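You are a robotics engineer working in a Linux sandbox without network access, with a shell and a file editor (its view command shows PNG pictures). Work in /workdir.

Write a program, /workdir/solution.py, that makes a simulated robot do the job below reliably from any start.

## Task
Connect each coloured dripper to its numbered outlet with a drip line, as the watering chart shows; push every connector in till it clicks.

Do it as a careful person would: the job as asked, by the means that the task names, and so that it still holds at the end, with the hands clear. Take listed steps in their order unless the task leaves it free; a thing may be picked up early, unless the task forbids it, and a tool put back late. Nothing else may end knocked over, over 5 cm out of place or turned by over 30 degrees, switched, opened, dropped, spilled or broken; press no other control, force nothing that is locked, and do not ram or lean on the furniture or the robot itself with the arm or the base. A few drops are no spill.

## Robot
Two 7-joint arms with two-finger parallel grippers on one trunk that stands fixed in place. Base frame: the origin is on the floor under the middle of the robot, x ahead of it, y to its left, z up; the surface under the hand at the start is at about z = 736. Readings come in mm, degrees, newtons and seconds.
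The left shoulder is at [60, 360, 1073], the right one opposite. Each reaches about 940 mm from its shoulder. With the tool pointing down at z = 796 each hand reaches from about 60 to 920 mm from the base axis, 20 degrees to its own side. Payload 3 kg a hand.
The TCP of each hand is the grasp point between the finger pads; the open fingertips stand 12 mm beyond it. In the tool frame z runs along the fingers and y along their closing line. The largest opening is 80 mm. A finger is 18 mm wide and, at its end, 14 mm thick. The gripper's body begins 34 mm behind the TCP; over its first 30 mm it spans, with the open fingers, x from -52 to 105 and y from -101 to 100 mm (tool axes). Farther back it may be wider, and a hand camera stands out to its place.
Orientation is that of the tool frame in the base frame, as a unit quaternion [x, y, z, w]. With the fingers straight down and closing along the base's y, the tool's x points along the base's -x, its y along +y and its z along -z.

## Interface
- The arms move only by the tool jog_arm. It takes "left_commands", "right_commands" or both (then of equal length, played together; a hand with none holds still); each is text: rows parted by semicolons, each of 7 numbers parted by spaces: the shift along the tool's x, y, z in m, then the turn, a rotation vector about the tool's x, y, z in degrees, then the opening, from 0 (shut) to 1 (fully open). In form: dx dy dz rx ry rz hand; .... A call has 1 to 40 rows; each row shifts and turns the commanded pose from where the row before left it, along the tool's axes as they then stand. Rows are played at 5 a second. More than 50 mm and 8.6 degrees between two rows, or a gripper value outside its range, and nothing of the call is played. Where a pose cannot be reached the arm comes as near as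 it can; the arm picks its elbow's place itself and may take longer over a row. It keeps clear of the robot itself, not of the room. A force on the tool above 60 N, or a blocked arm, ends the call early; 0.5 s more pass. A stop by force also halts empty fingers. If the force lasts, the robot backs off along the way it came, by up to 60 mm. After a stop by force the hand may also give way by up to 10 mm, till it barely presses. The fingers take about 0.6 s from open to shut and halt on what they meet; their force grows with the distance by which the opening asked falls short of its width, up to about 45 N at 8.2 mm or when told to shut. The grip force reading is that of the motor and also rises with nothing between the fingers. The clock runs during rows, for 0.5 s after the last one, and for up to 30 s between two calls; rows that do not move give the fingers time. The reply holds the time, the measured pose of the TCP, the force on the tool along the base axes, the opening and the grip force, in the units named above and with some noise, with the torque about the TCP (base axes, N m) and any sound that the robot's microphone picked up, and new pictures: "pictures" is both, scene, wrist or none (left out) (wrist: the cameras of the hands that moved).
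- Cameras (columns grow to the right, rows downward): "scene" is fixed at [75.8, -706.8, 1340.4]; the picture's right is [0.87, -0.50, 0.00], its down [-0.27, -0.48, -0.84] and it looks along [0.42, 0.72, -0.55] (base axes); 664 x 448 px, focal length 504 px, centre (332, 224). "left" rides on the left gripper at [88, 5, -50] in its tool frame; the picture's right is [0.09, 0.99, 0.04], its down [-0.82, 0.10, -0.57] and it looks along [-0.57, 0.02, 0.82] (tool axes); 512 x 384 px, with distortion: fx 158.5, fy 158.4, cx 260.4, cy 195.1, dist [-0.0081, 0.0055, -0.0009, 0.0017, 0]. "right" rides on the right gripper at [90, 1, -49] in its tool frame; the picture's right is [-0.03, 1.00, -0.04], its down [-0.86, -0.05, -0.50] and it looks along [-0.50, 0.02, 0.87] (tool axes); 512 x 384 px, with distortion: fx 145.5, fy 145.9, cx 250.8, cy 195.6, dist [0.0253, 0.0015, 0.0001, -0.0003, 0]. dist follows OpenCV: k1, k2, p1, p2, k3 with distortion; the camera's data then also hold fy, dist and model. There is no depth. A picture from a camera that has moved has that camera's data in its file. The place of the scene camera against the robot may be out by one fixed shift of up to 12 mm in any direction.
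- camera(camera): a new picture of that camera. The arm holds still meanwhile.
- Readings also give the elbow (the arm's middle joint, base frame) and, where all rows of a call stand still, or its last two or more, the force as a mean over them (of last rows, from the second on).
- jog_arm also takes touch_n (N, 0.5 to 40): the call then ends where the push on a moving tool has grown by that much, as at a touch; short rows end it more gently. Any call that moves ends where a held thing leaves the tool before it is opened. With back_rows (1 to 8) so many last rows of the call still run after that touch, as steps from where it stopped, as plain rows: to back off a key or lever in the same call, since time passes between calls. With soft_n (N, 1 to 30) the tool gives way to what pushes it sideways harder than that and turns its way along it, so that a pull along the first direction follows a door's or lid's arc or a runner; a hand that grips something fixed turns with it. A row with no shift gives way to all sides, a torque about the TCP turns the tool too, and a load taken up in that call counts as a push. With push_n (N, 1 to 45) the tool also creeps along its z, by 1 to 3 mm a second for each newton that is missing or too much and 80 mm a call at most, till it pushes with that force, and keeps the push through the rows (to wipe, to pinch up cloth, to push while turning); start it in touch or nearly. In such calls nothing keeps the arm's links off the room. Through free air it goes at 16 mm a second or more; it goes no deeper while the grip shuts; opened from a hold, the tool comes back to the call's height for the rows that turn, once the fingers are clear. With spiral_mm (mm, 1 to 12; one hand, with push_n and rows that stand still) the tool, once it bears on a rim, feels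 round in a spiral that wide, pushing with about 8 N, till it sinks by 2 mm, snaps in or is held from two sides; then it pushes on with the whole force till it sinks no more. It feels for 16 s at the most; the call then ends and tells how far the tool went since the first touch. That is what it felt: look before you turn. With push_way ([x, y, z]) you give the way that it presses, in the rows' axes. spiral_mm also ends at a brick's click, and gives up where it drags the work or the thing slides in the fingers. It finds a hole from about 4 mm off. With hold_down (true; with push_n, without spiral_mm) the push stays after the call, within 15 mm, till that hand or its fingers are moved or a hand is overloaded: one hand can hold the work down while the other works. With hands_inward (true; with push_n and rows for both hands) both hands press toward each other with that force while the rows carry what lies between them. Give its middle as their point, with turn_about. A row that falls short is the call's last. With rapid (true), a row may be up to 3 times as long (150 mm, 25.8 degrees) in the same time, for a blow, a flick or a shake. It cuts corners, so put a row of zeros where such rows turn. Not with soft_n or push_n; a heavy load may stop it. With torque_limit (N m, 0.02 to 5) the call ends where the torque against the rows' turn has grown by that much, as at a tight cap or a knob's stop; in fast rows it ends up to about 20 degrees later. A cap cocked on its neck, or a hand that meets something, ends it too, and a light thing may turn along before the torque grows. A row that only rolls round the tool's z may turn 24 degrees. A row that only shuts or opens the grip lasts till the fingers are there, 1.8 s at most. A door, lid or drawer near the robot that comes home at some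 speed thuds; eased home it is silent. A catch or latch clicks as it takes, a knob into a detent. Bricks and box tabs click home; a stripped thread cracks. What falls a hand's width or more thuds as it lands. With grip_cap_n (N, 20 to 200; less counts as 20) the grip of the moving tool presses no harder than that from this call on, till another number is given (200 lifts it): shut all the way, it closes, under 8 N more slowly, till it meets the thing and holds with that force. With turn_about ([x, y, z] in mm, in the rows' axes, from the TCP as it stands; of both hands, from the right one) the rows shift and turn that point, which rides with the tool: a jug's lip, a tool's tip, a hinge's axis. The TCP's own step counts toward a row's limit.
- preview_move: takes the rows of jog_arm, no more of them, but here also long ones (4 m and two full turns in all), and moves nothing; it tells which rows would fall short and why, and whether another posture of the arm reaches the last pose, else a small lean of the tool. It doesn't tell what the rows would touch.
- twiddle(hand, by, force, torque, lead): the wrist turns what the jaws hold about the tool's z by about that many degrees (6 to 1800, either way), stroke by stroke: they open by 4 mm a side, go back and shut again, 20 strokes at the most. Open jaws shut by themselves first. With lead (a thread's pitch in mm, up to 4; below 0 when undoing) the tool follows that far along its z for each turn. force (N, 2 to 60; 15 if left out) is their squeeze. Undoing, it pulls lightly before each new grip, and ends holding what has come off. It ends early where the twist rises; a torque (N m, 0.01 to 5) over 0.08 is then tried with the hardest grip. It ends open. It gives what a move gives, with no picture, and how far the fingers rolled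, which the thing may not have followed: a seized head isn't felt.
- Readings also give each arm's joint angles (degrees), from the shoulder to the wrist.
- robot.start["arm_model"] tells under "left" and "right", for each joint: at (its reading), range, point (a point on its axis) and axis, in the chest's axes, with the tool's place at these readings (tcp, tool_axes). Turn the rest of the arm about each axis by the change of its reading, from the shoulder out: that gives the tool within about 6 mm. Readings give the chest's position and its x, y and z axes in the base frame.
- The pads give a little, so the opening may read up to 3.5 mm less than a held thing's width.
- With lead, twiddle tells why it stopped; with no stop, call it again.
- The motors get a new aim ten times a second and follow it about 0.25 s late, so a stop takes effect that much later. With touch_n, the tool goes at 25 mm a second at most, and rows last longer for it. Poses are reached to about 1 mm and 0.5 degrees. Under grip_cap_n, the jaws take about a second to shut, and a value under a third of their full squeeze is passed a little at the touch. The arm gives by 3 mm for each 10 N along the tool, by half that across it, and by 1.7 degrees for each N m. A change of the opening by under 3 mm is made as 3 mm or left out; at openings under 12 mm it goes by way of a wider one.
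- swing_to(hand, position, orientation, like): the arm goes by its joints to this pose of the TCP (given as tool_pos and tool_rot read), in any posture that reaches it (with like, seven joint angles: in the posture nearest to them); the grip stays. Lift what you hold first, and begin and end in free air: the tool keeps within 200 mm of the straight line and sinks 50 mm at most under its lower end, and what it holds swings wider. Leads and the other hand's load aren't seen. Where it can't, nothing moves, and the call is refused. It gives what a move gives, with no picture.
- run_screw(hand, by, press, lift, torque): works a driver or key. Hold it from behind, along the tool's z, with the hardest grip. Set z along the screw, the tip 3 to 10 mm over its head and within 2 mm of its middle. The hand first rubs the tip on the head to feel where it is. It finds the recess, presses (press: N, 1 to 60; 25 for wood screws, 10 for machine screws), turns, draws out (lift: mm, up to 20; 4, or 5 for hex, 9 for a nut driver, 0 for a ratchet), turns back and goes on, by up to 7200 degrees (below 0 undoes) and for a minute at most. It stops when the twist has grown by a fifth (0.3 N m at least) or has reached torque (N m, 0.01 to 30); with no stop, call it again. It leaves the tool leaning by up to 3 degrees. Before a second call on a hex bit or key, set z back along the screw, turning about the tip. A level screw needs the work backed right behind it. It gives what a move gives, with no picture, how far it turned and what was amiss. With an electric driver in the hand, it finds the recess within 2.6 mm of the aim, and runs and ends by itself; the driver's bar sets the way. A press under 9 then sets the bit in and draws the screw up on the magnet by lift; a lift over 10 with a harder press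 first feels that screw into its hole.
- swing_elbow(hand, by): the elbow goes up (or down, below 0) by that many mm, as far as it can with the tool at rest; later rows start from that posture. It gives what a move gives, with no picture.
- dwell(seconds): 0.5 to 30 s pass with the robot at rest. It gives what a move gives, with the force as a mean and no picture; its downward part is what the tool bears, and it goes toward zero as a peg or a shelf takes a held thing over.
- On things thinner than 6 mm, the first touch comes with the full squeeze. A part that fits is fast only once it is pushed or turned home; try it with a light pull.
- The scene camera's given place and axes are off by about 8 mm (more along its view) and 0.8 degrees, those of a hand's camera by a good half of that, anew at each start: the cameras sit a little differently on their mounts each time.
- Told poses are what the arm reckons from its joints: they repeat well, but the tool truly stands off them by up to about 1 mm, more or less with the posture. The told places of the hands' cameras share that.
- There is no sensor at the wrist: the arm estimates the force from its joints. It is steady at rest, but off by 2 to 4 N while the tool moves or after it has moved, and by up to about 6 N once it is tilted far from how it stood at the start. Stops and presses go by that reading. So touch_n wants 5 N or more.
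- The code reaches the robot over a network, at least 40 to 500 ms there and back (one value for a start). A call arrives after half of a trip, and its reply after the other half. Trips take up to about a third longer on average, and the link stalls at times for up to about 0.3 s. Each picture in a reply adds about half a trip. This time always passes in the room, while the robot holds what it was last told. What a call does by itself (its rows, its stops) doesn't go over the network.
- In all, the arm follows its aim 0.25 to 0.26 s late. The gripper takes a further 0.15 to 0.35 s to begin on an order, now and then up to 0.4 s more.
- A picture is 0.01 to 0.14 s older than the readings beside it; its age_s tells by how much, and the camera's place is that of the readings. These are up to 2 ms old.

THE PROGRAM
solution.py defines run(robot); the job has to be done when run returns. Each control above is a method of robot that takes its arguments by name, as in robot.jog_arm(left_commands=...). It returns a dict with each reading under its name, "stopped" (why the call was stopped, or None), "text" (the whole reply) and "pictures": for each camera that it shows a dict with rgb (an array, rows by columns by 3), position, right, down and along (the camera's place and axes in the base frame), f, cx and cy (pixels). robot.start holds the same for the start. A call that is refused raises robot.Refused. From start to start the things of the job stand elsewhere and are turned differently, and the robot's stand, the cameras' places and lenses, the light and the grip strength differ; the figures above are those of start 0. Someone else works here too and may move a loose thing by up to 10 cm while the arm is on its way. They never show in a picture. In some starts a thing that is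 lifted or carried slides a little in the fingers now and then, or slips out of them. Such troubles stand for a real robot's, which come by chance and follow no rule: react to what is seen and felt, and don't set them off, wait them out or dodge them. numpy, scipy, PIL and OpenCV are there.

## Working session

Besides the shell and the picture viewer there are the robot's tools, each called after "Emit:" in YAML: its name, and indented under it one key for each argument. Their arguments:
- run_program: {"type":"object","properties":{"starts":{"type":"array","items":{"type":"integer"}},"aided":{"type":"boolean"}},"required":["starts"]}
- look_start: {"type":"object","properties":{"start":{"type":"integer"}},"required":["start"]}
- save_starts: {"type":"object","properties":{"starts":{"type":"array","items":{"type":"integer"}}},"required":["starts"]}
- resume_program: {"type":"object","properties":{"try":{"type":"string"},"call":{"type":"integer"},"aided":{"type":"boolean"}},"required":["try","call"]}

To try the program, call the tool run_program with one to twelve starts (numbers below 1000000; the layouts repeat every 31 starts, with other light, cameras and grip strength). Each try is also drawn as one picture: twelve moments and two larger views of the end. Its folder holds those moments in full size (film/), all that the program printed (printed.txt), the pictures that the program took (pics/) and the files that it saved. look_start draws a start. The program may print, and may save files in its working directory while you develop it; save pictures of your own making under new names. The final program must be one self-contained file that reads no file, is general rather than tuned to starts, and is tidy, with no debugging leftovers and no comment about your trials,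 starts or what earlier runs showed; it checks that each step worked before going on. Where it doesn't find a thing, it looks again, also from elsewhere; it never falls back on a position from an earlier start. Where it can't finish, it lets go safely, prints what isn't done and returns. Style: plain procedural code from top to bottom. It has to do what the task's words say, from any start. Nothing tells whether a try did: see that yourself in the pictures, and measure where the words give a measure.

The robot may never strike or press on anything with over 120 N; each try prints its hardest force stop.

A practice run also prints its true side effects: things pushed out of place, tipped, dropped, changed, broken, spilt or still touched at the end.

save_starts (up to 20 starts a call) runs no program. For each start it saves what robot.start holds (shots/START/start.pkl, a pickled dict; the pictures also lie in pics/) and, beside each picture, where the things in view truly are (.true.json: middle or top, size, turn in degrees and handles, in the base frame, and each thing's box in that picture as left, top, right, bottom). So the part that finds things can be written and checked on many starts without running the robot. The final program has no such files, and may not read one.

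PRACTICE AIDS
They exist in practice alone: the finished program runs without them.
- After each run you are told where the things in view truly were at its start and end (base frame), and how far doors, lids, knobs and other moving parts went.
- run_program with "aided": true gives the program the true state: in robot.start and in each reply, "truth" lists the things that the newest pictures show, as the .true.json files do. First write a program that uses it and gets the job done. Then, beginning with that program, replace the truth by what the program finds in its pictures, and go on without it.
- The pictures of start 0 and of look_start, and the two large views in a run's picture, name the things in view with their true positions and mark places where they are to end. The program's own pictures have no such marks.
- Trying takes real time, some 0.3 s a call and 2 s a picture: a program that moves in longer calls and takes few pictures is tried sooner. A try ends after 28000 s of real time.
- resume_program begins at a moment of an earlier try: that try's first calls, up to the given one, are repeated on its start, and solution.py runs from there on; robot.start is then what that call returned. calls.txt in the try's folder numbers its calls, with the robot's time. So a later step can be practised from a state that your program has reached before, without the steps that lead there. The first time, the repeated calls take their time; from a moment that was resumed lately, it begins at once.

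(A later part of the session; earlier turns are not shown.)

Emit:
run_program:
  starts: [4,5,8,9,13,19,20,5000]
  aided: true

```text
start 4: the program ran to its end; ended at 41 s after 16 calls; force stops 0; side effects: none; picture: runs/009_start4/film.png
truly, at the start (base frame, mm): drip line middle [298.0, 131.0, 747.0]; line connector middle [257.0, 393.0, 751.0], turned -174.0 degrees; line connector middle [431.0, -85.0, 752.0], turned 39.0 degrees; drip line middle [313.0, 17.0, 746.0]; line connector middle [307.0, 287.0, 751.0], turned -1.0 degrees; line connector middle [298.0, -252.0, 751.0], turned 178.0 degrees; drip line middle [470.0, 159.0, 746.0]; line connector middle [410.0, 413.0, 751.0], turned 35.0 degrees; line connector middle [482.0, -107.0, 751.0], turned -160.0 degrees; drip line middle [446.0, -42.0, 746.0]; line connector middle [448.0, 228.0, 751.0], turned 0.0 degrees; line connector middle [438.0, -313.0, 751.0], turned 178.0 degrees; drip line middle [380.0, -2.0, 747.0]; line connector middle [384.0, 249.0, 751.0], turned -43.0 degrees; line connector middle [503.0, -229.0, 752.0], turned -121.0 degrees; potted aster middle [600.0, 284.0, 831.0], turned -95.0 degrees
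truly, at the end (base frame, mm): drip line middle [298.0, 131.0, 747.0]; line connector middle [257.0, 393.0, 751.0], turned -174.0 degrees; line connector middle [431.0, -85.0, 752.0], turned 39.0 degrees; drip line middle [313.0, 17.0, 746.0]; line connector middle [307.0, 287.0, 751.0], turned -1.0 degrees; line connector middle [298.0, -252.0, 751.0], turned 178.0 degrees; drip line middle [470.0, 159.0, 746.0]; line connector middle [410.0, 413.0, 751.0], turned 35.0 degrees; line connector middle [482.0, -107.0, 751.0], turned -160.0 degrees; drip line middle [446.0, -42.0, 746.0]; line connector middle [448.0, 228.0, 751.0], turned 0.0 degrees; line connector middle [438.0, -313.0, 751.0], turned 178.0 degrees; drip line middle [380.0, -2.0, 747.0]; line connector middle [384.0, 249.0, 751.0], turned -43.0 degrees; line connector middle [503.0, -229.0, 752.0], turned -121.0 degrees; potted aster middle [636.0, -286.0, 831.0], turned -63.0 degrees

start 5: the program ran to its end; ended at 40 s after 16 calls; force stops 0; side effects: none; picture: runs/009_start5/film.png
truly, at the start (base frame, mm): drip line middle [373.0, 94.0, 740.0]; line connector middle [368.0, 363.0, 746.0], turned 5.0 degrees; line connector middle [388.0, -175.0, 746.0], turned -167.0 degrees; drip line middle [485.0, -128.0, 741.0]; line connector middle [459.0, 140.0, 746.0], turned -4.0 degrees; line connector middle [504.0, -393.0, 746.0], turned 161.0 degrees; drip line middle [485.0, 149.0, 742.0]; line connector middle [463.0, -110.0, 747.0], turned 164.0 degrees; drip line middle [498.0, -37.0, 743.0]; line connector middle [534.0, 229.0, 746.0], turned -180.0 degrees; line connector middle [463.0, -303.0, 746.0], turned -14.0 degrees; drip line middle [523.0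, 48.0, 740.0]; line connector middle [539.0, 312.0, 746.0], turned 161.0 degrees; line connector middle [526.0, -221.0, 746.0], turned 1.0 degrees; potted aster middle [661.0, 240.0, 826.0], turned -94.0 degrees; potted aster middle [649.0, -342.0, 825.0], turned -86.0 degrees
truly, at the end (base frame, mm): drip line middle [373.0, 94.0, 740.0]; line connector middle [368.0, 363.0, 746.0], turned 5.0 degrees; line connector middle [388.0, -175.0, 746.0], turned -167.0 degrees; drip line middle [485.0, -128.0, 741.0]; line connector middle [459.0, 140.0, 746.0], turned -4.0 degrees; line connector middle [504.0, -393.0, 746.0], turned 161.0 degrees; drip line middle [485.0, 149.0, 742.0]; line connector middle [455.0, 414.0, 746.0], turned -3.0 degrees; line connector middle [463.0, -110.0, 747.0], turned 164.0 degrees; drip line middle [498.0, -37.0, 743.0]; line connector middle [534.0, 229.0, 746.0], turned -180.0 degrees; line connector middle [463.0, -303.0, 746.0], turned -14.0 degrees; drip line middle [523.0, 48.0, 740.0]; line connector middle [539.0, 312.0, 746.0], turned 161.0 degrees; line connector middle [526.0, -221.0, 746.0], turned 1.0 degrees; potted aster middle [649.0, -342.0, 825.0], turned -86.0 degrees

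start 8: the program ran to its end; ended at 40 s after 16 calls; force stops 0; side effects: none; picture: runs/009_start8/film.png
truly, at the start (base frame, mm): drip line middle [450.0, 83.0, 749.0]; line connector middle [484.0, 350.0, 755.0], turned -11.0 degrees; line connector middle [374.0, -171.0, 755.0], turned 149.0 degrees; drip line middle [476.0, -63.0, 751.0]; line connector middle [535.0, 195.0, 755.0], turned -6.0 degrees; line connector middle [334.0, -284.0, 755.0], turned 132.0 degrees; drip line middle [490.0, 28.0, 749.0]; line connector middle [518.0, 287.0, 755.0], turned 33.0 degrees; line connector middle [416.0, -228.0, 755.0], turned 149.0 degrees; drip line middle [597.0, -110.0, 749.0]; line connector middle [639.0, 155.0, 755.0], turned -19.0 degrees; line connector middle [539.0, -372.0, 755.0], turned 164.0 degrees; drip line middle [552.0, 58.0, 749.0]; line connector middle [574.0, 326.0, 755.0], turned 1.0 degrees; line connector middle [501.0, -206.0, 755.0], turned 163.0 degrees; potted aster middle [691.0, -269.0, 849.0], turned -119.0 degrees
truly, at the end (base frame, mm): drip line middle [450.0, 83.0, 749.0]; line connector middle [484.0, 350.0, 755.0], turned -11.0 degrees; line connector middle [374.0, -171.0, 755.0], turned 149.0 degrees; drip line middle [476.0, -63.0, 751.0]; line connector middle [535.0, 195.0, 755.0], turned -6.0 degrees; line connector middle [334.0, -284.0, 755.0], turned 132.0 degrees; drip line middle [490.0, 28.0, 749.0]; line connector middle [518.0, 287.0, 755.0], turned 33.0 degrees; line connector middle [416.0, -228.0, 755.0], turned 149.0 degrees; drip line middle [597.0, -110.0, 749.0]; line connector middle [639.0, 155.0, 755.0], turned -19.0 degrees; line connector middle [539.0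, -372.0, 755.0], turned 164.0 degrees; drip line middle [552.0, 58.0, 749.0]; line connector middle [574.0, 326.0, 755.0], turned 1.0 degrees; line connector middle [501.0, -206.0, 755.0], turned 163.0 degrees; potted aster middle [666.0, -371.0, 834.0], turned -47.0 degrees

start 9: the program ran to its end; ended at 43 s after 16 calls; force stops 0; side effects: none; picture: runs/009_start9/film.png
truly, at the start (base frame, mm): drip line middle [511.0, 156.0, 737.0]; line connector middle [569.0, 405.0, 742.0], turned -42.0 degrees; line connector middle [572.0, -98.0, 742.0], turned -135.0 degrees; drip line middle [512.0, -28.0, 736.0]; line connector middle [554.0, 230.0, 742.0], turned 10.0 degrees; line connector middle [464.0, -286.0, 742.0], turned -170.0 degrees; drip line middle [618.0, 53.0, 736.0]; line connector middle [624.0, 320.0, 742.0], turned -1.0 degrees; line connector middle [536.0, -192.0, 742.0], turned 140.0 degrees; drip line middle [674.0, -74.0, 736.0]; line connector middle [736.0, 187.0, 742.0], turned -22.0 degrees; line connector middle [627.0, -339.0, 742.0], turned 166.0 degrees; drip line middle [686.0, 80.0, 738.0]; line connector middle [692.0, 350.0, 742.0], turned -1.0 degrees; line connector middle [645.0, -183.0, 742.0], turned 156.0 degrees; potted aster middle [765.0, -254.0, 836.0], turned -90.0 degrees
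truly, at the end (base frame, mm): drip line middle [511.0, 156.0, 737.0]; line connector middle [569.0, 405.0, 742.0], turned -42.0 degrees; line connector middle [572.0, -98.0, 742.0], turned -135.0 degrees; drip line middle [512.0, -28.0, 736.0]; line connector middle [554.0, 230.0, 742.0], turned 10.0 degrees; line connector middle [464.0, -286.0, 742.0], turned -170.0 degrees; drip line middle [618.0, 53.0, 736.0]; line connector middle [624.0, 320.0, 742.0], turned -1.0 degrees; line connector middle [536.0, -192.0, 742.0], turned 140.0 degrees; drip line middle [674.0, -74.0, 736.0]; line connector middle [736.0, 187.0, 742.0], turned -22.0 degrees; line connector middle [627.0, -339.0, 742.0], turned 166.0 degrees; drip line middle [686.0, 80.0, 738.0]; line connector middle [692.0, 350.0, 742.0], turned -1.0 degrees; line connector middle [645.0, -183.0, 742.0], turned 156.0 degrees; potted aster middle [841.0, 102.0, 831.0], turned -99.0 degrees

start 13: the program ran to its end; ended at 46 s after 16 calls; force stops 0; side effects: none; picture: runs/009_start13/film.png
truly, at the start (base frame, mm): drip line middle [356.0, 192.0, 738.0]; line connector middle [368.0, 462.0, 744.0], turned -3.0 degrees; line connector middle [330.0, -77.0, 744.0], turned 173.0 degrees; drip line middle [334.0, 47.0, 739.0]; line connector middle [337.0, 312.0, 744.0], turned 164.0 degrees; line connector middle [368.0, -220.0, 744.0], turned 2.0 degrees; drip line middle [395.0, 88.0, 738.0]; line connector middle [399.0, 350.0, 744.0], turned -13.0 degrees; line connector middle [498.0, -149.0, 744.0], turned -142.0 degrees; drip line middle [552.0, -79.0, 739.0]; line connector middle [499.0, 181.0, 744.0], turned 25.0 degrees; line connector middle [667.0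, -305.0, 744.0], turned -118.0 degrees; drip line middle [485.0, 41.0, 738.0]; line connector middle [426.0, 305.0, 744.0], turned 13.0 degrees; line connector middle [539.0, -224.0, 744.0], turned -169.0 degrees; potted aster middle [623.0, 334.0, 824.0], turned -93.0 degrees
truly, at the end (base frame, mm): drip line middle [356.0, 192.0, 738.0]; line connector middle [368.0, 462.0, 744.0], turned -3.0 degrees; line connector middle [330.0, -77.0, 744.0], turned 173.0 degrees; drip line middle [334.0, 47.0, 739.0]; line connector middle [337.0, 312.0, 744.0], turned 164.0 degrees; line connector middle [368.0, -220.0, 744.0], turned 2.0 degrees; drip line middle [395.0, 88.0, 738.0]; line connector middle [399.0, 350.0, 744.0], turned -13.0 degrees; line connector middle [498.0, -149.0, 744.0], turned -142.0 degrees; drip line middle [552.0, -79.0, 739.0]; line connector middle [499.0, 181.0, 744.0], turned 25.0 degrees; line connector middle [667.0, -305.0, 744.0], turned -118.0 degrees; drip line middle [485.0, 41.0, 738.0]; line connector middle [426.0, 305.0, 744.0], turned 13.0 degrees; line connector middle [539.0, -224.0, 744.0], turned -169.0 degrees; potted aster middle [731.0, -233.0, 823.0], turned -114.0 degrees

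start 19: the program ran to its end; ended at 43 s after 16 calls; force stops 0; side effects: none; picture: runs/009_start19/film.png
truly, at the start (base frame, mm): drip line middle [305.0, 144.0, 737.0]; line connector middle [278.0, 405.0, 742.0], turned -14.0 degrees; line connector middle [372.0, -116.0, 742.0], turned -171.0 degrees; drip line middle [388.0, 1.0, 737.0]; line connector middle [344.0, 268.0, 742.0], turned 10.0 degrees; line connector middle [426.0, -267.0, 742.0], turned -172.0 degrees; drip line middle [389.0, 219.0, 737.0]; line connector middle [304.0, 467.0, 742.0], turned 42.0 degrees; line connector middle [423.0, -47.0, 742.0], turned -170.0 degrees; drip line middle [434.0, 40.0, 737.0]; line connector middle [419.0, 309.0, 742.0], turned -172.0 degrees; line connector middle [432.0, -230.0, 742.0], turned 3.0 degrees; drip line middle [482.0, 128.0, 737.0]; line connector middle [479.0, 393.0, 742.0], turned 24.0 degrees; line connector middle [522.0, -132.0, 742.0], turned -152.0 degrees; potted aster middle [614.0, 395.0, 822.0], turned -73.0 degrees
truly, at the end (base frame, mm): drip line middle [305.0, 144.0, 737.0]; line connector middle [278.0, 405.0, 742.0], turned -14.0 degrees; line connector middle [372.0, -116.0, 742.0], turned -171.0 degrees; drip line middle [388.0, 1.0, 737.0]; line connector middle [344.0, 268.0, 742.0], turned 10.0 degrees; line connector middle [426.0, -267.0, 742.0], turned -172.0 degrees; drip line middle [389.0, 219.0, 737.0]; line connector middle [304.0, 467.0, 742.0], turned 42.0 degrees; line connector middle [423.0, -47.0, 742.0], turned -170.0 degrees; drip line middle [434.0, 40.0, 737.0]; line connector middle [419.0, 309.0, 742.0], turned -172.0 degrees; line connector middle [432.0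, -230.0, 742.0], turned 3.0 degrees; drip line middle [482.0, 128.0, 737.0]; line connector middle [479.0, 393.0, 742.0], turned 24.0 degrees; line connector middle [522.0, -132.0, 742.0], turned -152.0 degrees; potted aster middle [620.0, 285.0, 831.0], turned -28.0 degrees

start 20: the program ran to its end; ended at 45 s after 16 calls; force stops 0; side effects: none; picture: runs/009_start20/film.png
truly, at the start (base frame, mm): drip line middle [285.0, 43.0, 739.0]; line connector middle [288.0, 309.0, 744.0], turned 20.0 degrees; line connector middle [281.0, -221.0, 744.0], turned -155.0 degrees; drip line middle [442.0, -210.0, 761.0]; line connector middle [587.0, -98.0, 798.0], turned 65.0 degrees; line connector middle [405.0, -456.0, 744.0], turned -5.0 degrees; drip line middle [445.0, 112.0, 739.0]; line connector middle [397.0, 378.0, 744.0], turned 8.0 degrees; line connector middle [472.0, -155.0, 744.0], turned 178.0 degrees; drip line middle [406.0, -115.0, 740.0]; line connector middle [345.0, 146.0, 744.0], turned 10.0 degrees; line connector middle [472.0, -376.0, 744.0], turned -165.0 degrees; drip line middle [460.0, 57.0, 741.0]; line connector middle [474.0, 325.0, 744.0], turned -2.0 degrees; line connector middle [387.0, -195.0, 745.0], turned 152.0 degrees; potted aster middle [603.0, -247.0, 838.0], turned -113.0 degrees
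truly, at the end (base frame, mm): drip line middle [285.0, 43.0, 739.0]; line connector middle [288.0, 309.0, 744.0], turned 20.0 degrees; line connector middle [281.0, -221.0, 744.0], turned -155.0 degrees; drip line middle [442.0, -210.0, 761.0]; line connector middle [587.0, -98.0, 798.0], turned 65.0 degrees; line connector middle [405.0, -456.0, 744.0], turned -5.0 degrees; drip line middle [445.0, 112.0, 739.0]; line connector middle [397.0, 378.0, 744.0], turned 8.0 degrees; line connector middle [472.0, -155.0, 744.0], turned 178.0 degrees; drip line middle [406.0, -115.0, 740.0]; line connector middle [345.0, 146.0, 744.0], turned 10.0 degrees; line connector middle [472.0, -376.0, 744.0], turned -165.0 degrees; drip line middle [460.0, 57.0, 741.0]; line connector middle [474.0, 325.0, 744.0], turned -2.0 degrees; line connector middle [387.0, -195.0, 745.0], turned 152.0 degrees; potted aster middle [596.0, 109.0, 833.0], turned -101.0 degrees

start 5000: the program ran to its end; ended at 50 s after 16 calls; force stops 0; side effects: none; picture: runs/009_start5000/film.png
truly, at the start (base frame, mm): drip line middle [513.0, 157.0, 737.0]; line connector middle [569.0, 406.0, 742.0], turned -40.0 degrees; line connector middle [577.0, -96.0, 742.0], turned -134.0 degrees; drip line middle [512.0, -28.0, 736.0]; line connector middle [555.0, 231.0, 742.0], turned 8.0 degrees; line connector middle [464.0, -286.0, 742.0], turned -171.0 degrees; drip line middle [618.0, 53.0, 736.0]; line connector middle [624.0, 320.0, 742.0], turned -2.0 degrees; line connector middle [536.0, -192.0, 742.0], turned 140.0 degrees; drip line middle [675.0, -74.0, 736.0]; line connector middle [736.0, 187.0, 742.0], turned -22.0 degrees; line connector middle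 [627.0, -339.0, 742.0], turned 166.0 degrees; drip line middle [687.0, 80.0, 738.0]; line connector middle [694.0, 350.0, 742.0], turned -2.0 degrees; line connector middle [649.0, -184.0, 742.0], turned 158.0 degrees; potted aster middle [765.0, -254.0, 836.0], turned -90.0 degrees
truly, at the end (base frame, mm): drip line middle [513.0, 157.0, 737.0]; line connector middle [569.0, 406.0, 742.0], turned -40.0 degrees; line connector middle [577.0, -96.0, 742.0], turned -134.0 degrees; drip line middle [512.0, -28.0, 736.0]; line connector middle [555.0, 231.0, 742.0], turned 8.0 degrees; line connector middle [464.0, -286.0, 742.0], turned -171.0 degrees; drip line middle [618.0, 53.0, 736.0]; line connector middle [624.0, 320.0, 742.0], turned -2.0 degrees; line connector middle [536.0, -192.0, 742.0], turned 140.0 degrees; drip line middle [675.0, -74.0, 736.0]; line connector middle [736.0, 187.0, 742.0], turned -22.0 degrees; line connector middle [627.0, -339.0, 742.0], turned 166.0 degrees; drip line middle [687.0, 80.0, 738.0]; line connector middle [694.0, 350.0, 742.0], turned -2.0 degrees; line connector middle [649.0, -184.0, 742.0], turned 158.0 degrees; potted aster middle [841.0, 102.0, 831.0], turned -99.0 degrees
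```

```bash
cd /workdir && ls && ls runs && cat src/a_motion.py
```

```text
c0r.npy
exp
frames.pkl
mont.py
pics
runs
shots
solution.py
src
start0
t1.py
t2.py
t3.py
t4.py
tr.py
v
vis.py
004_start20
005_start0
006_start0
007_start0
008_start0
008_start62
009_start13
009_start19
009_start20
009_start4
009_start5
009_start5000
009_start8
009_start9
"""Connect each coloured dripper to its outlet on the watering chart with a drip line.

Places are in mm in the bench frame: the origin lies on the bench top under the middle
outlet, x points into the ports, y runs along their row to the left, and z is up.
A pose is a pair (place, 3 x 3 matrix of the tool's axes).
"""
import itertools
from types import SimpleNamespace

import cv2
import numpy as np
from scipy.optimize import least_squares
from scipy.spatial.transform import Rotation

HANDS = ("left", "right")
SIDE = {"left": 1, "right": -1}
OTHER = {"left": "right", "right": "left"}
UP = np.array([0.0, 0.0, 1.0])
AHEAD = np.array([1.0, 0.0, 0.0])
WIDE = 80.0                     # largest opening of the fingers
ROUGH_BENCH_HEIGHT = 740.0      # only a first guess: the cameras measure it
HUES = {"red": 0, "yellow": 51, "green": 135, "blue": 222}


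class Stuck(Exception):
    """The job cannot go on."""


# ---------------------------------------------------------------- moving the hands

def unit(vector):
    return vector / np.linalg.norm(vector, axis=-1, keepdims=True)


def length(vector):
    return np.linalg.norm(vector, axis=-1)


def attitude(yaw=0.0, pitch=0.0, roll=0.0):
    """Tool axes: fingers down, camera on the near side; pitch swings the fingers ahead."""
    turn = Rotation.from_euler("ZXY", [yaw, roll, -pitch], degrees=True)
    return turn.as_matrix() @ np.diag([-1.0, 1.0, -1.0])


def at(x, y, z, yaw=0.0, pitch=0.0, roll=0.0):
    return np.array([x, y, z], float), attitude(yaw, pitch, roll)


def shifted(pose, shift):
    return pose[0] + shift, pose[1]


def read_pose(reading, hand):
    """Measured pose of a tool in the base frame."""
    return (np.array(reading[hand + "_tool_pos"], float),
            Rotation.from_quat(reading[hand + "_tool_rot"]).as_matrix())


def to_bench(job, pose):
    return (pose[0] - job.origin) @ job.axes, job.axes.T @ pose[1]


def tool_pose(job, hand):
    return to_bench(job, read_pose(job.reading, hand))


def aimed_pose(job, hand):
    return to_bench(job, job.aim[hand])


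def force(job, hand):
    return np.array(job.reading[hand + "_wrist_force"], float) @ job.axes


def turn_between(axes, other):
    return np.degrees(Rotation.from_matrix(axes.T @ other).as_rotvec())


def play(job, rows, **options):
    """Play rows (shift in mm, turn in degrees) for each hand and keep track of its aim."""
    commands = {}
    for hand, own in rows.items():
        numbers = [[*(row[:3] / 1000), *row[3:], job.opening[hand] / WIDE] for row in own]
        commands[hand + "_commands"] = "; ".join(" ".join(f"{v:.6f}" for v in n) for n in numbers)
    reply = job.reading = job.robot.jog_arm(**commands, **options)
    cut_short = reply["stopped"] or "out of reach" in reply["text"] or "push_n" in options
    for hand in HANDS:
        place, axes = job.aim[hand]
        for row in rows.get(hand, []):
            place = place + axes @ row[:3]
            axes = axes @ Rotation.from_rotvec(np.radians(row[3:])).as_matrix()
        measured = read_pose(reply, hand)
        give = 3 + 0.5 * length(force(job, hand))
        astray = length(measured[0] - place) > 3 * give or length(turn_between(axes, measured[1])) > 4
        job.aim[hand] = measured if astray or (cut_short and hand in rows) else (place, axes)
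    return reply


def move(job, ways, step=40.0, turn=8.0, look=False, **options):
    """Take each hand through its list of poses; tell whether all of them arrived."""
    rows = {hand: [] for hand in ways}
    here = {hand: aimed_pose(job, hand) for hand in ways}
    for goals in zip(*ways.values()):
        goals = dict(zip(ways, goals))
        legs = {h: (goals[h][0] - here[h][0], turn_between(here[h][1], goals[h][1])) for h in ways}
        count = int(max(max(length(s) / step, length(t) / turn) for s, t in legs.values())) + 1
        for hand, (shift, rotation) in legs.items():
            for k in range(count):
                axes = here[hand][1] @ Rotation.from_rotvec(np.radians(rotation) * k / count).as_matrix()
                rows[hand].append(np.r_[shift @ axes, rotation] / count)
        here = goals
    for own in rows.values():
        own.append(np.zeros(6))
    total = len(own)
    for first in range(0, total, 40):
        if look and first + 40 >= total:
            options["pictures"] = "wrist"
        reply = play(job, {hand: own[first:first + 40] for hand, own in rows.items()}, **options)
        if reply["stopped"] or "out of reach" in reply["text"]:
            break
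    return not reply["stopped"] and all(
        length(tool_pose(job, h)[0] - here[h][0]) < 4
        and length(turn_between(tool_pose(job, h)[1], here[h][1])) < 3 for h in ways)


def set_fingers(job, hand, opening, **options):
    job.opening[hand] = opening
    play(job, {hand: [np.zeros(6)] * 2}, **options)
```

```bash
cd /workdir && cat src/b_camera.py src/c_station.py src/z_collect.py src/zz_debug.py
```

```text
# ---------------------------------------------------------------- the hands' cameras

def new_view(job, hand, picture):
    """Wrap a picture with its lens data and its corrected place in the bench frame."""
    lens = np.array([[picture["f"], 0, picture["cx"]],
                     [0, picture.get("fy", picture["f"]), picture["cy"]], [0, 0, 1]], float)
    told = (np.array(picture["position"], float),
            np.stack([picture["right"], picture["down"], picture["along"]], 1))
    view = SimpleNamespace(hand=hand, rgb=np.asarray(picture["rgb"], np.float32) / 255, lens=lens,
                           dist=np.array(picture.get("dist", np.zeros(5)), float), told=told,
                           tool=read_pose(job.reading, hand), opening=job.reading[hand + "_opening"])
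    place_view(job, view)
    view.clear = clear_of_fingers(job, view)
    return view


def place_view(job, view):
    mount = job.mount[view.hand]
    eye, axes = to_bench(job, view.told)
    view.eye = eye + axes @ mount[:3]
    view.axes = axes @ Rotation.from_rotvec(np.radians(mount[3:])).as_matrix()


def snap(job, hand):
    """The view of a hand's camera now, from the last reply if that brought one."""
    picture = (job.reading.get("pictures") or {}).pop(hand, None)
    return new_view(job, hand, picture or job.robot.camera(camera=hand)["pictures"][hand])


def look_from(job, poses):
    move(job, {hand: [pose] for hand, pose in poses.items()}, look=True)
    return [snap(job, hand) for hand in poses]


def project(view, points):
    local = (np.asarray(points, float) - view.eye) @ view.axes
    depth = np.maximum(local[..., 2], 1.0)
    x, y = np.clip(local[..., 0] / depth, -9, 9), np.clip(local[..., 1] / depth, -9, 9)
    k1, k2, p1, p2, k3 = view.dist
    r2 = np.minimum(x * x + y * y, 5.5)
    bulge = 1 + r2 * (k1 + r2 * (k2 + r2 * k3))
    u = x * bulge + 2 * p1 * x * y + p2 * (r2 + 2 * x * x)
    v = y * bulge + 2 * p2 * x * y + p1 * (r2 + 2 * y * y)
    return np.stack([view.lens[0, 0] * u + view.lens[0, 2], view.lens[1, 1] * v + view.lens[1, 2]], -1)


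def sight_lines(view, pixels):
    """Directions of these pixels in the camera's own axes."""
    flat = cv2.undistortPointsIter(np.asarray(pixels, float).reshape(-1, 1, 2), view.lens, view.dist,
                                   None, None, (cv2.TERM_CRITERIA_COUNT, 30, 0))[:, 0]
    return np.c_[flat, np.ones(len(flat))]


def at_height(view, lines, height):
    """Where sight lines meet the level plane of that height."""
    rays = lines @ view.axes.T
    return view.eye + rays * ((height - view.eye[2]) / np.minimum(rays[:, 2], -1e-3))[:, None]


def sample(view, image, points):
    """The image's values at a grid of points, and which of them are in plain sight."""
    pixels = project(view, points).astype(np.float32)
    return (cv2.remap(image, pixels, None, cv2.INTER_LINEAR),
            cv2.remap(view.clear, pixels, None, cv2.INTER_NEAREST) > 0)


def grid(xs, ys, zs):
    """Points of a plane: one of the three is a number, the others are ranges."""
    return np.squeeze(np.stack(np.meshgrid(xs, ys, zs, indexing="ij"), -1)).astype(float)


def blur(image, sigma):
    return cv2.GaussianBlur(image, (0, 0), sigma)


def clear_of_fingers(job, view):
    """Mask of the pixels that the camera's own hand does not cover."""
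    place, axes = to_bench(job, view.tool)
    half = view.opening / 2
    boxes = [((-14, 14), (side * (half - 7), side * (half + 19)), (-14, 17)) for side in (1, -1)]
    boxes += [((-15, 15), (side * (half - 5), side * (half + 31)), (-34, -12)) for side in (1, -1)]
    boxes.append(((-20, 22), (-101, 101), (-50, -30)))
    mask = np.zeros(view.rgb.shape[:2], np.uint8)
    mask[3:-3, 3:-3] = 1
    for box in boxes:
        corners = project(view, place + np.array(list(itertools.product(*box))) @ axes.T)
        cv2.fillConvexPoly(mask, cv2.convexHull(corners.astype(np.int32)), 0)
    return mask


def balance_white(job, views, bench_points):
    """Take each camera's colour cast from the grey bench top."""
    for hand in HANDS:
        seen = [sample(v, v.rgb, bench_points) for v in views if v.hand == hand]
        grey = np.median(np.concatenate([colours[ok] for colours, ok in seen]), 0)
        job.gain[hand] = grey.mean() / grey


def hsv_of(job, view):
    return cv2.cvtColor(blur(view.rgb, 0.6) * job.gain[view.hand], cv2.COLOR_RGB2HSV)


def hue_gap(hue, other):
    return np.abs((hue - other + 180) % 360 - 180)


def colour_blobs(job, view):
    """Patches in the drippers' colours, as (name, middle pixel, number of pixels)."""
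    hsv = hsv_of(job, view)
    blobs = []
    for name, hue in HUES.items():
        spread = 13 if name in ("red", "yellow") else 28
        mask = (hue_gap(hsv[..., 0], hue) < spread) & (hsv[..., 2] > 0.12)
        mask &= hsv[..., 1] > (0.58 if name == "red" else 0.45)
        count, _, stats, middles = cv2.connectedComponentsWithStats(mask.astype(np.uint8))
        blobs += [(name, middles[k], stats[k, 4]) for k in range(1, count) if stats[k, 4] > 12]
    return blobs


def match_grain(views, points, search):
    """Pair up patches of the bench's grain between views, as (view, view, lines, lines)."""
    half, reach = 20, 20 + search
    flats = []
    for view in views:
        grey, ok = sample(view, np.log(view.rgb.mean(2) + 0.02), points)
        grain = np.clip(blur(grey, 1.5) - blur(grey, 7), -0.04, 0.04)
        flats.append((view, grain, cv2.erode(ok.astype(np.uint8), np.ones((2 * half + 9,) * 2))))
    spots = list(itertools.product(*(range(reach, n - reach, 28) for n in points.shape[:2])))
    matches = []
    for (one, grain, ok), (two, grain_two, ok_two) in itertools.combinations(flats, 2):
        pairs = []
        for r, c in spots:
            if not (ok[r, c] and ok_two[r, c]):
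                continue
            score = cv2.matchTemplate(grain_two[r - reach:r + reach + 1, c - reach:c + reach + 1],
                                      grain[r - half:r + half + 1, c - half:c + half + 1],
                                      cv2.TM_CCOEFF_NORMED)
            i, j = np.unravel_index(score.argmax(), score.shape)
            if score[i, j] > 0.6 and 0 < min(i, j) and max(i, j) < 2 * search:
                fine = [(s[0] - s[2]) / (2 * (s[0] + s[2] - 2 * s[1]) - 1e-9)
                        for s in (score[i - 1:i + 2, j], score[i, j - 1:j + 2])]
                pairs.append((points[r, c], points[r, c] + [i + fine[0] - search, j + fine[1] - search, 0]))
        if pairs:
            first, second = zip(*pairs)
            matches.append((one, two, sight_lines(one, project(one, first)),
                            sight_lines(two, project(two, second))))
    return matches


def fit_mount(job, hand, views, middle):
    """Correct a camera's place on its hand so that its views agree; give the bench's height."""
    def mismatch(values):
        job.mount[hand] = values[:6]
        for view in views:
            place_view(job, view)
        gaps = [at_height(one, a, values[6]) - at_height(two, b, values[6]) for one, two, a, b in matches]
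        return np.concatenate(gaps)[:, :2].ravel()

    values = np.zeros(7)
    for search in (28, 8, 3):
        points = grid(np.arange(-250 - search, -5 + search), middle + np.arange(-300, 300), values[6])
        matches = match_grain(views, points, search)
        if not matches:
            return None
        values = least_squares(mismatch, values, loss="cauchy", f_scale=search / 8).x
        gaps = np.abs(mismatch(values))
    trace("mount", hand, values, len(gaps), np.median(gaps))
    return values[6] if len(gaps) > 300 and np.median(gaps) < 0.7 else None


# ---------------------------------------------------------------- ports and chart

def rebase(job, origin, along):
    """Move the bench frame to that origin, with its y axis along that level direction."""
    along = unit(np.array([along[0], along[1], 0.0])) * np.sign(along[1])
    job.origin = job.origin + job.axes @ origin
    job.axes = job.axes @ np.stack([np.cross(along, UP), along, UP], 1)


def dripper_row(job, views):
    """Rough middles of the four coloured drippers, which stand in one row; None if not seen."""
    spots = []
    for view in views:
        for name, pixel, size in colour_blobs(job, view):
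            place = at_height(view, sight_lines(view, pixel), 35)[0]
            depth = (place - view.eye) @ view.axes[:, 2]
            area = size * (depth / view.lens[0, 0]) ** 2 * depth / length(place - view.eye)
            if 600 < area < 4500 and 400 < place[0] < 900 and abs(place[1]) < 650:
                spots.append((name, place))
    best = None
    for (_, one), (_, two) in itertools.combinations(spots, 2):
        along = unit(one - two + 1e-9)
        if length(one - two) > 250 and abs(along[0]) < 0.5:
            near = [(n, p) for n, p in spots if abs((p - one) @ np.cross(along, UP)) < 18]
            if len({n for n, _ in near}) == len(HUES) and len(near) > len(best or []):
                best = near
    return best and [np.median([p for n, p in best if n == name], 0) for name in HUES]


def find_row(job):
    """Set a rough bench frame from the drippers, seen from high up."""
    views = []
    for x, y, z in ((470, 170, 1060), (540, 240, 1080), (420, 130, 1100)):
        views += look_from(job, {h: at(x, SIDE[h] * y, z) for h in HANDS})
        balance_white(job, views, grid(np.arange(450, 520, 4), np.arange(-300, 300, 4), 0))
        row = dripper_row(job, views)
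        if row:
            right, left = min(row, key=lambda p: p[1]), max(row, key=lambda p: p[1])
            rebase(job, (left + right) / 2 * [1, 1, 0], left - right)
            rebase(job, -15 * AHEAD, (0, 1))
            job.row_end = {h: SIDE[h] * length(left - right) / 2 for h in HANDS}
            return
    raise Stuck("the drippers were not found")


def calibrate(job):
    """Look at the bench from several sides to correct both cameras and find its height."""
    middle = {"left": job.row_end["left"] - 180, "right": job.row_end["left"] - 600}
    stances = ((-90, -50, 185, 0, -25, 0), (-125, 40, 165, 50, -20, 0), (-125, 10, 150, 0, -10, 25),
               (-110, 0, 110, 0, 10, 0), (-125, -10, 150, 0, -10, -25), (-125, -40, 165, -50, -20, 0),
               (-90, 60, 185, 0, -25, 0))
    views = []
    for lower in (0, 30):
        for x, y, z, *angles in stances:
            views += look_from(job, {h: at(x, middle[h] + y, z - lower, *angles) for h in HANDS})
        heights = [fit_mount(job, h, [v for v in views if v.hand == h], middle[h]) for h in HANDS]
        if None not in heights and abs(heights[0] - heights[1]) < 3:
            rebase(job, np.mean(heights) * UP, (0, 1))
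            for view in views:
                place_view(job, view)
            balance_white(job, views, grid(np.arange(-230, -20, 4), np.arange(-400, 300, 4), 0))
            return
    raise Stuck("the cameras do not agree on the bench top")


def new_job(robot):
    return SimpleNamespace(
        robot=robot, reading=dict(robot.start, pictures={}), origin=ROUGH_BENCH_HEIGHT * UP, axes=np.eye(3),
        aim={h: read_pose(robot.start, h) for h in HANDS}, opening={h: WIDE for h in HANDS},
        mount={h: np.zeros(6) for h in HANDS}, gain={})

def run(robot):
    job=new_job(robot)
    find_row(job); mark(job,'row')
    calibrate(job); mark(job,'calib')
    L,R=job.row_end['left'],job.row_end['right']
    for k in range(4):
        look_from(job,{'left':at(-80,L-25-k*115,85,0,13),'right':at(-80,R+25+(3-k)*105,85,0,13)})
    mark(job,'ports')
    look_from(job,{'left':at(-60,130,230,0,20),'right':at(-60,-170,230,0,20)})
    look_from(job,{'left':at(-60,270,230,0,20),'right':at(-60,-30,230,0,20)})
    mark(job,'chart')
    look_from(job,{'left':at(-40,250,235,0,-20),'right':at(-40,-200,235,0,-20)})
    look_from(job,{'left':at(-70,130,235,0,-20),'right':at(-70,-340,235,0,-20)})
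    mark(job,'survey')
    trace([ (tool_pose(job,h)[0]-aimed_pose(job,h)[0]) for h in HANDS])


import pickle as _pickle, copy as _copy, time as _time, sys as _sys, traceback as _tb
_LOG=[]; _OUT=[]
def _fmt(a):
    if isinstance(a,(float,np.floating)): return f"{a:.2f}"
    if isinstance(a,np.ndarray): return np.array2string(a,precision=1,suppress_small=True,max_line_width=250)
    if isinstance(a,(list,tuple)): return '('+' '.join(_fmt(x) for x in a)+')'
    return str(a)
def trace(*a):
    t=[r['time'] for k,r in _LOG if k=='reply' and 'time' in r]
    s=f"#{sum(k=='reply' for k,r in _LOG)-1} t{t[-1] if t else 0} "+' '.join(_fmt(x) for x in a)
    if _LOG: _OUT.append(s)
    else: print(s)
def mark(job,name):
    _LOG.append(('mark',(name,{k:_copy.deepcopy(v) for k,v in vars(job).items() if k not in ('robot','reading')})))
class _Spy:
    def __init__(s,robot): s._r=robot; s.start=robot.start; s.Refused=robot.Refused; s._keep(robot.start,'start',{})
    def _keep(s,r,name,kw):
        d=dict(r); d['call']=(name,kw); d['pictures']={c:dict(p,rgb=cv2.imencode('.png',np.asarray(p['rgb']))[1]) for c,p in (r.get('pictures') or {}).items()}
        d['who']=[f.name for f in _tb.extract_stack()[-9:-2]]
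        _LOG.append(('reply',d))
        odd=[l[:110] for l in r['text'].split('\n') if not l.startswith(('left_','right_','chest','time','left joints','right joints','taken','stops so far','every row'))]
        if odd: trace('   ..',d['who'][-3:],odd)
    def __getattr__(s,name):
        def f(**kw):
            r=getattr(s._r,name)(**kw); s._keep(r,name,kw); return r
        return f
_run=run
def run(robot):
    t=_time.time(); c=_time.process_time()
    try: _run(_Spy(robot))
    finally:
        trace('real',_time.time()-t,'cpu',_time.process_time()-c,'pics',sum(len(r['pictures']) for k,r in _LOG if k=='reply'))
        _pickle.dump(_LOG,open('log.pkl','wb')); open('trace.txt','w').write('\n'.join(_OUT)+'\n')
```

```bash
cd /workdir && for s in 4 5 8 9 13 19 20 5000; do echo == $s; ls runs/009_start$s | tr '\n' ' '; echo; grep -v "^ *\[" runs/009_start$s/trace.txt | cut -c1-220 | grep -i -E "reach|mount|resid|fit|stopp" | head -12; done; cat mont.py tr.py
```

```text
== 4
calls.txt film film.png log.pkl pics printed.txt solution.py trace.txt 
#1 t3.2    .. (look_from move play) (right hand out of reach, approached as far as the arm can: row 11 (row 11: the arm is stretched; short by 36.0)
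#8 t20.4 mount left [ 4.2  6.  -8.4  0.2  0.1  0.2  5.1] 3528 0.31
#8 t20.4 mount right [ 4.   4.2  0.5 -0.5 -0.3 -0.1  4.4] 3306 0.26
== 5
calls.txt film film.png log.pkl pics printed.txt solution.py trace.txt 
#1 t3.3    .. (look_from move play) (left hand out of reach, approached as far as the arm can: row 11 (row 11: the arm is stretched; short by 20.0 )
#8 t21.1 mount left [ 6.3  6.2  2.1  0.4 -0.6  0.2 -0.7] 3034 0.40
#8 t21.1 mount right [  1.    4.  -10.5  -0.1   0.1  -0.   -1.5] 3142 0.18
== 8
calls.txt film film.png log.pkl pics printed.txt solution.py trace.txt 
#1 t3.4    .. (look_from move play) (left hand out of reach, approached as far as the arm can: row 11 (row 11: the arm is stretched; short by 21.0 )
#8 t21.7 mount left [-0.5  3.4 -5.4  0.  -0.1  0.3  7.3] 3050 0.29
#8 t21.7 mount right [ 2.5  2.2 -5.9  0.1 -0.5 -0.   7.3] 3780 0.23
== 9
calls.txt film film.png log.pkl pics printed.txt solution.py trace.txt 
#1 t3.5    .. (look_from move play) (left hand out of reach, approached as far as the arm can: row 11 (row 11: the arm is stretched; short by 27.0  right hand out of reach, approached as far as the arm can: row 11 (row 1
#8 t22.5 mount left [ 2.6  2.   1.4  0.2 -0.2 -0.2 -4.3] 3432 0.39
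#8 t22.5 mount right [-1.9 -2.6  6.   0.6 -0.2 -0.2 -6.3] 3164 0.29
== 13
calls.txt film film.png log.pkl pics printed.txt solution.py trace.txt 
#1 t3.7    .. (look_from move play) (right hand out of reach, approached as far as the arm can: row 12 (row 12: the arm is stretched; short by 26.0)
#8 t24.4 mount left [ 4.  -0.8 -0.5 -0.3  0.1 -0.1 -3.5] 3472 0.25
#8 t24.4 mount right [-3.4  2.3  1.6 -0.3  0.3 -0.  -3.1] 3360 0.20
== 19
calls.txt film film.png log.pkl pics printed.txt solution.py trace.txt 
#1 t3.7    .. (look_from move play) (left hand out of reach, approached as far as the arm can: row 12 (row 12: the arm is stretched; short by 4.0 m right hand out of reach, approached as far as the arm can: row 12 (row 1
#8 t22.5 mount left [-0.3  1.7  7.2 -0.1  0.3  0.  -4.4] 2536 0.22
#8 t22.5 mount right [ -3.5  -0.9 -15.    0.    0.2   0.3  -5.7] 3908 0.24
== 20
calls.txt film film.png log.pkl pics printed.txt solution.py trace.txt 
#1 t3.1    .. (look_from move play) (right hand out of reach, approached as far as the arm can: row 9 (row 9: the arm is stretched; short by 6.0 mm)
#8 t23.0 mount left [ 0.5  2.5  1.2  0.   0.5 -0.2 -3.2] 3378 0.21
#8 t23.0 mount right [-0.8  4.6 -2.8  0.5  0.4  0.3 -2. ] 3736 0.30
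== 5000
calls.txt film film.png log.pkl pics printed.txt solution.py trace.txt 
#1 t3.6    .. (look_from move play) (right hand out of reach, approached as far as the arm can: row 12 (row 12: the arm is stretched; short by 10.0)
#8 t25.3 mount left [ 1.8  5.9  1.6 -0.1 -0.4 -0.2 -5.4] 3482 0.18
#8 t25.3 mount right [ 2.3 -1.4  2.3 -0.3 -0.  -0.2 -5.2] 2828 0.19
import cv2,numpy as np,sys,glob
def mont(ims,cols,out='v/b.png'):
    ims=list(ims)
    H=max(i.shape[0] for i in ims);W=max(i.shape[1] for i in ims)
    ims=[cv2.copyMakeBorder(i if i.ndim==3 else cv2.cvtColor(i,cv2.COLOR_GRAY2BGR),0,H-i.shape[0],0,W-i.shape[1],cv2.BORDER_CONSTANT) for i in ims]
    while len(ims)%cols: ims.append(ims[0]*0)
    cv2.imwrite(out,np.vstack([np.hstack(ims[i:i+cols]) for i in range(0,len(ims),cols)]))
if __name__=='__main__':
    cols=int(sys.argv[1]); sc=float(sys.argv[2]); ims=[]
    for f in sys.argv[3:]:
        im=cv2.imread(f)
        if 'scene' not in f and 'film' not in f: im=im[::-1,::-1]
        im=cv2.resize(im,None,fx=sc,fy=sc,interpolation=cv2.INTER_CUBIC if sc>1 else cv2.INTER_AREA)
        cv2.putText(im,f.split('/')[-1][:-4],(4,14),0,0.5,(0,255,255),1)
        ims.append(im)
    mont(ims,cols)
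import json,sys,glob
def things(i):
    out={}
    for f in sorted(glob.glob(f'shots/{i}/pics/*.true.json'),reverse=True):
        for t in json.load(open(f))['things']:
            out.setdefault((t['name'],tuple(t.get('centre',t.get('top',[])))),t)
    return list(out.values())
if __name__=='__main__':
  for i in sys.argv[1:]:
    print(i,' '.join(f"{t['centre']}y{t['yaw']:.0f}t{t['tilt']}".replace('.0','').replace(' ','') for t in things(i) if t['name']=='line connector'), {(t['name'],str(t.get('size'))) for t in things(i)})
```

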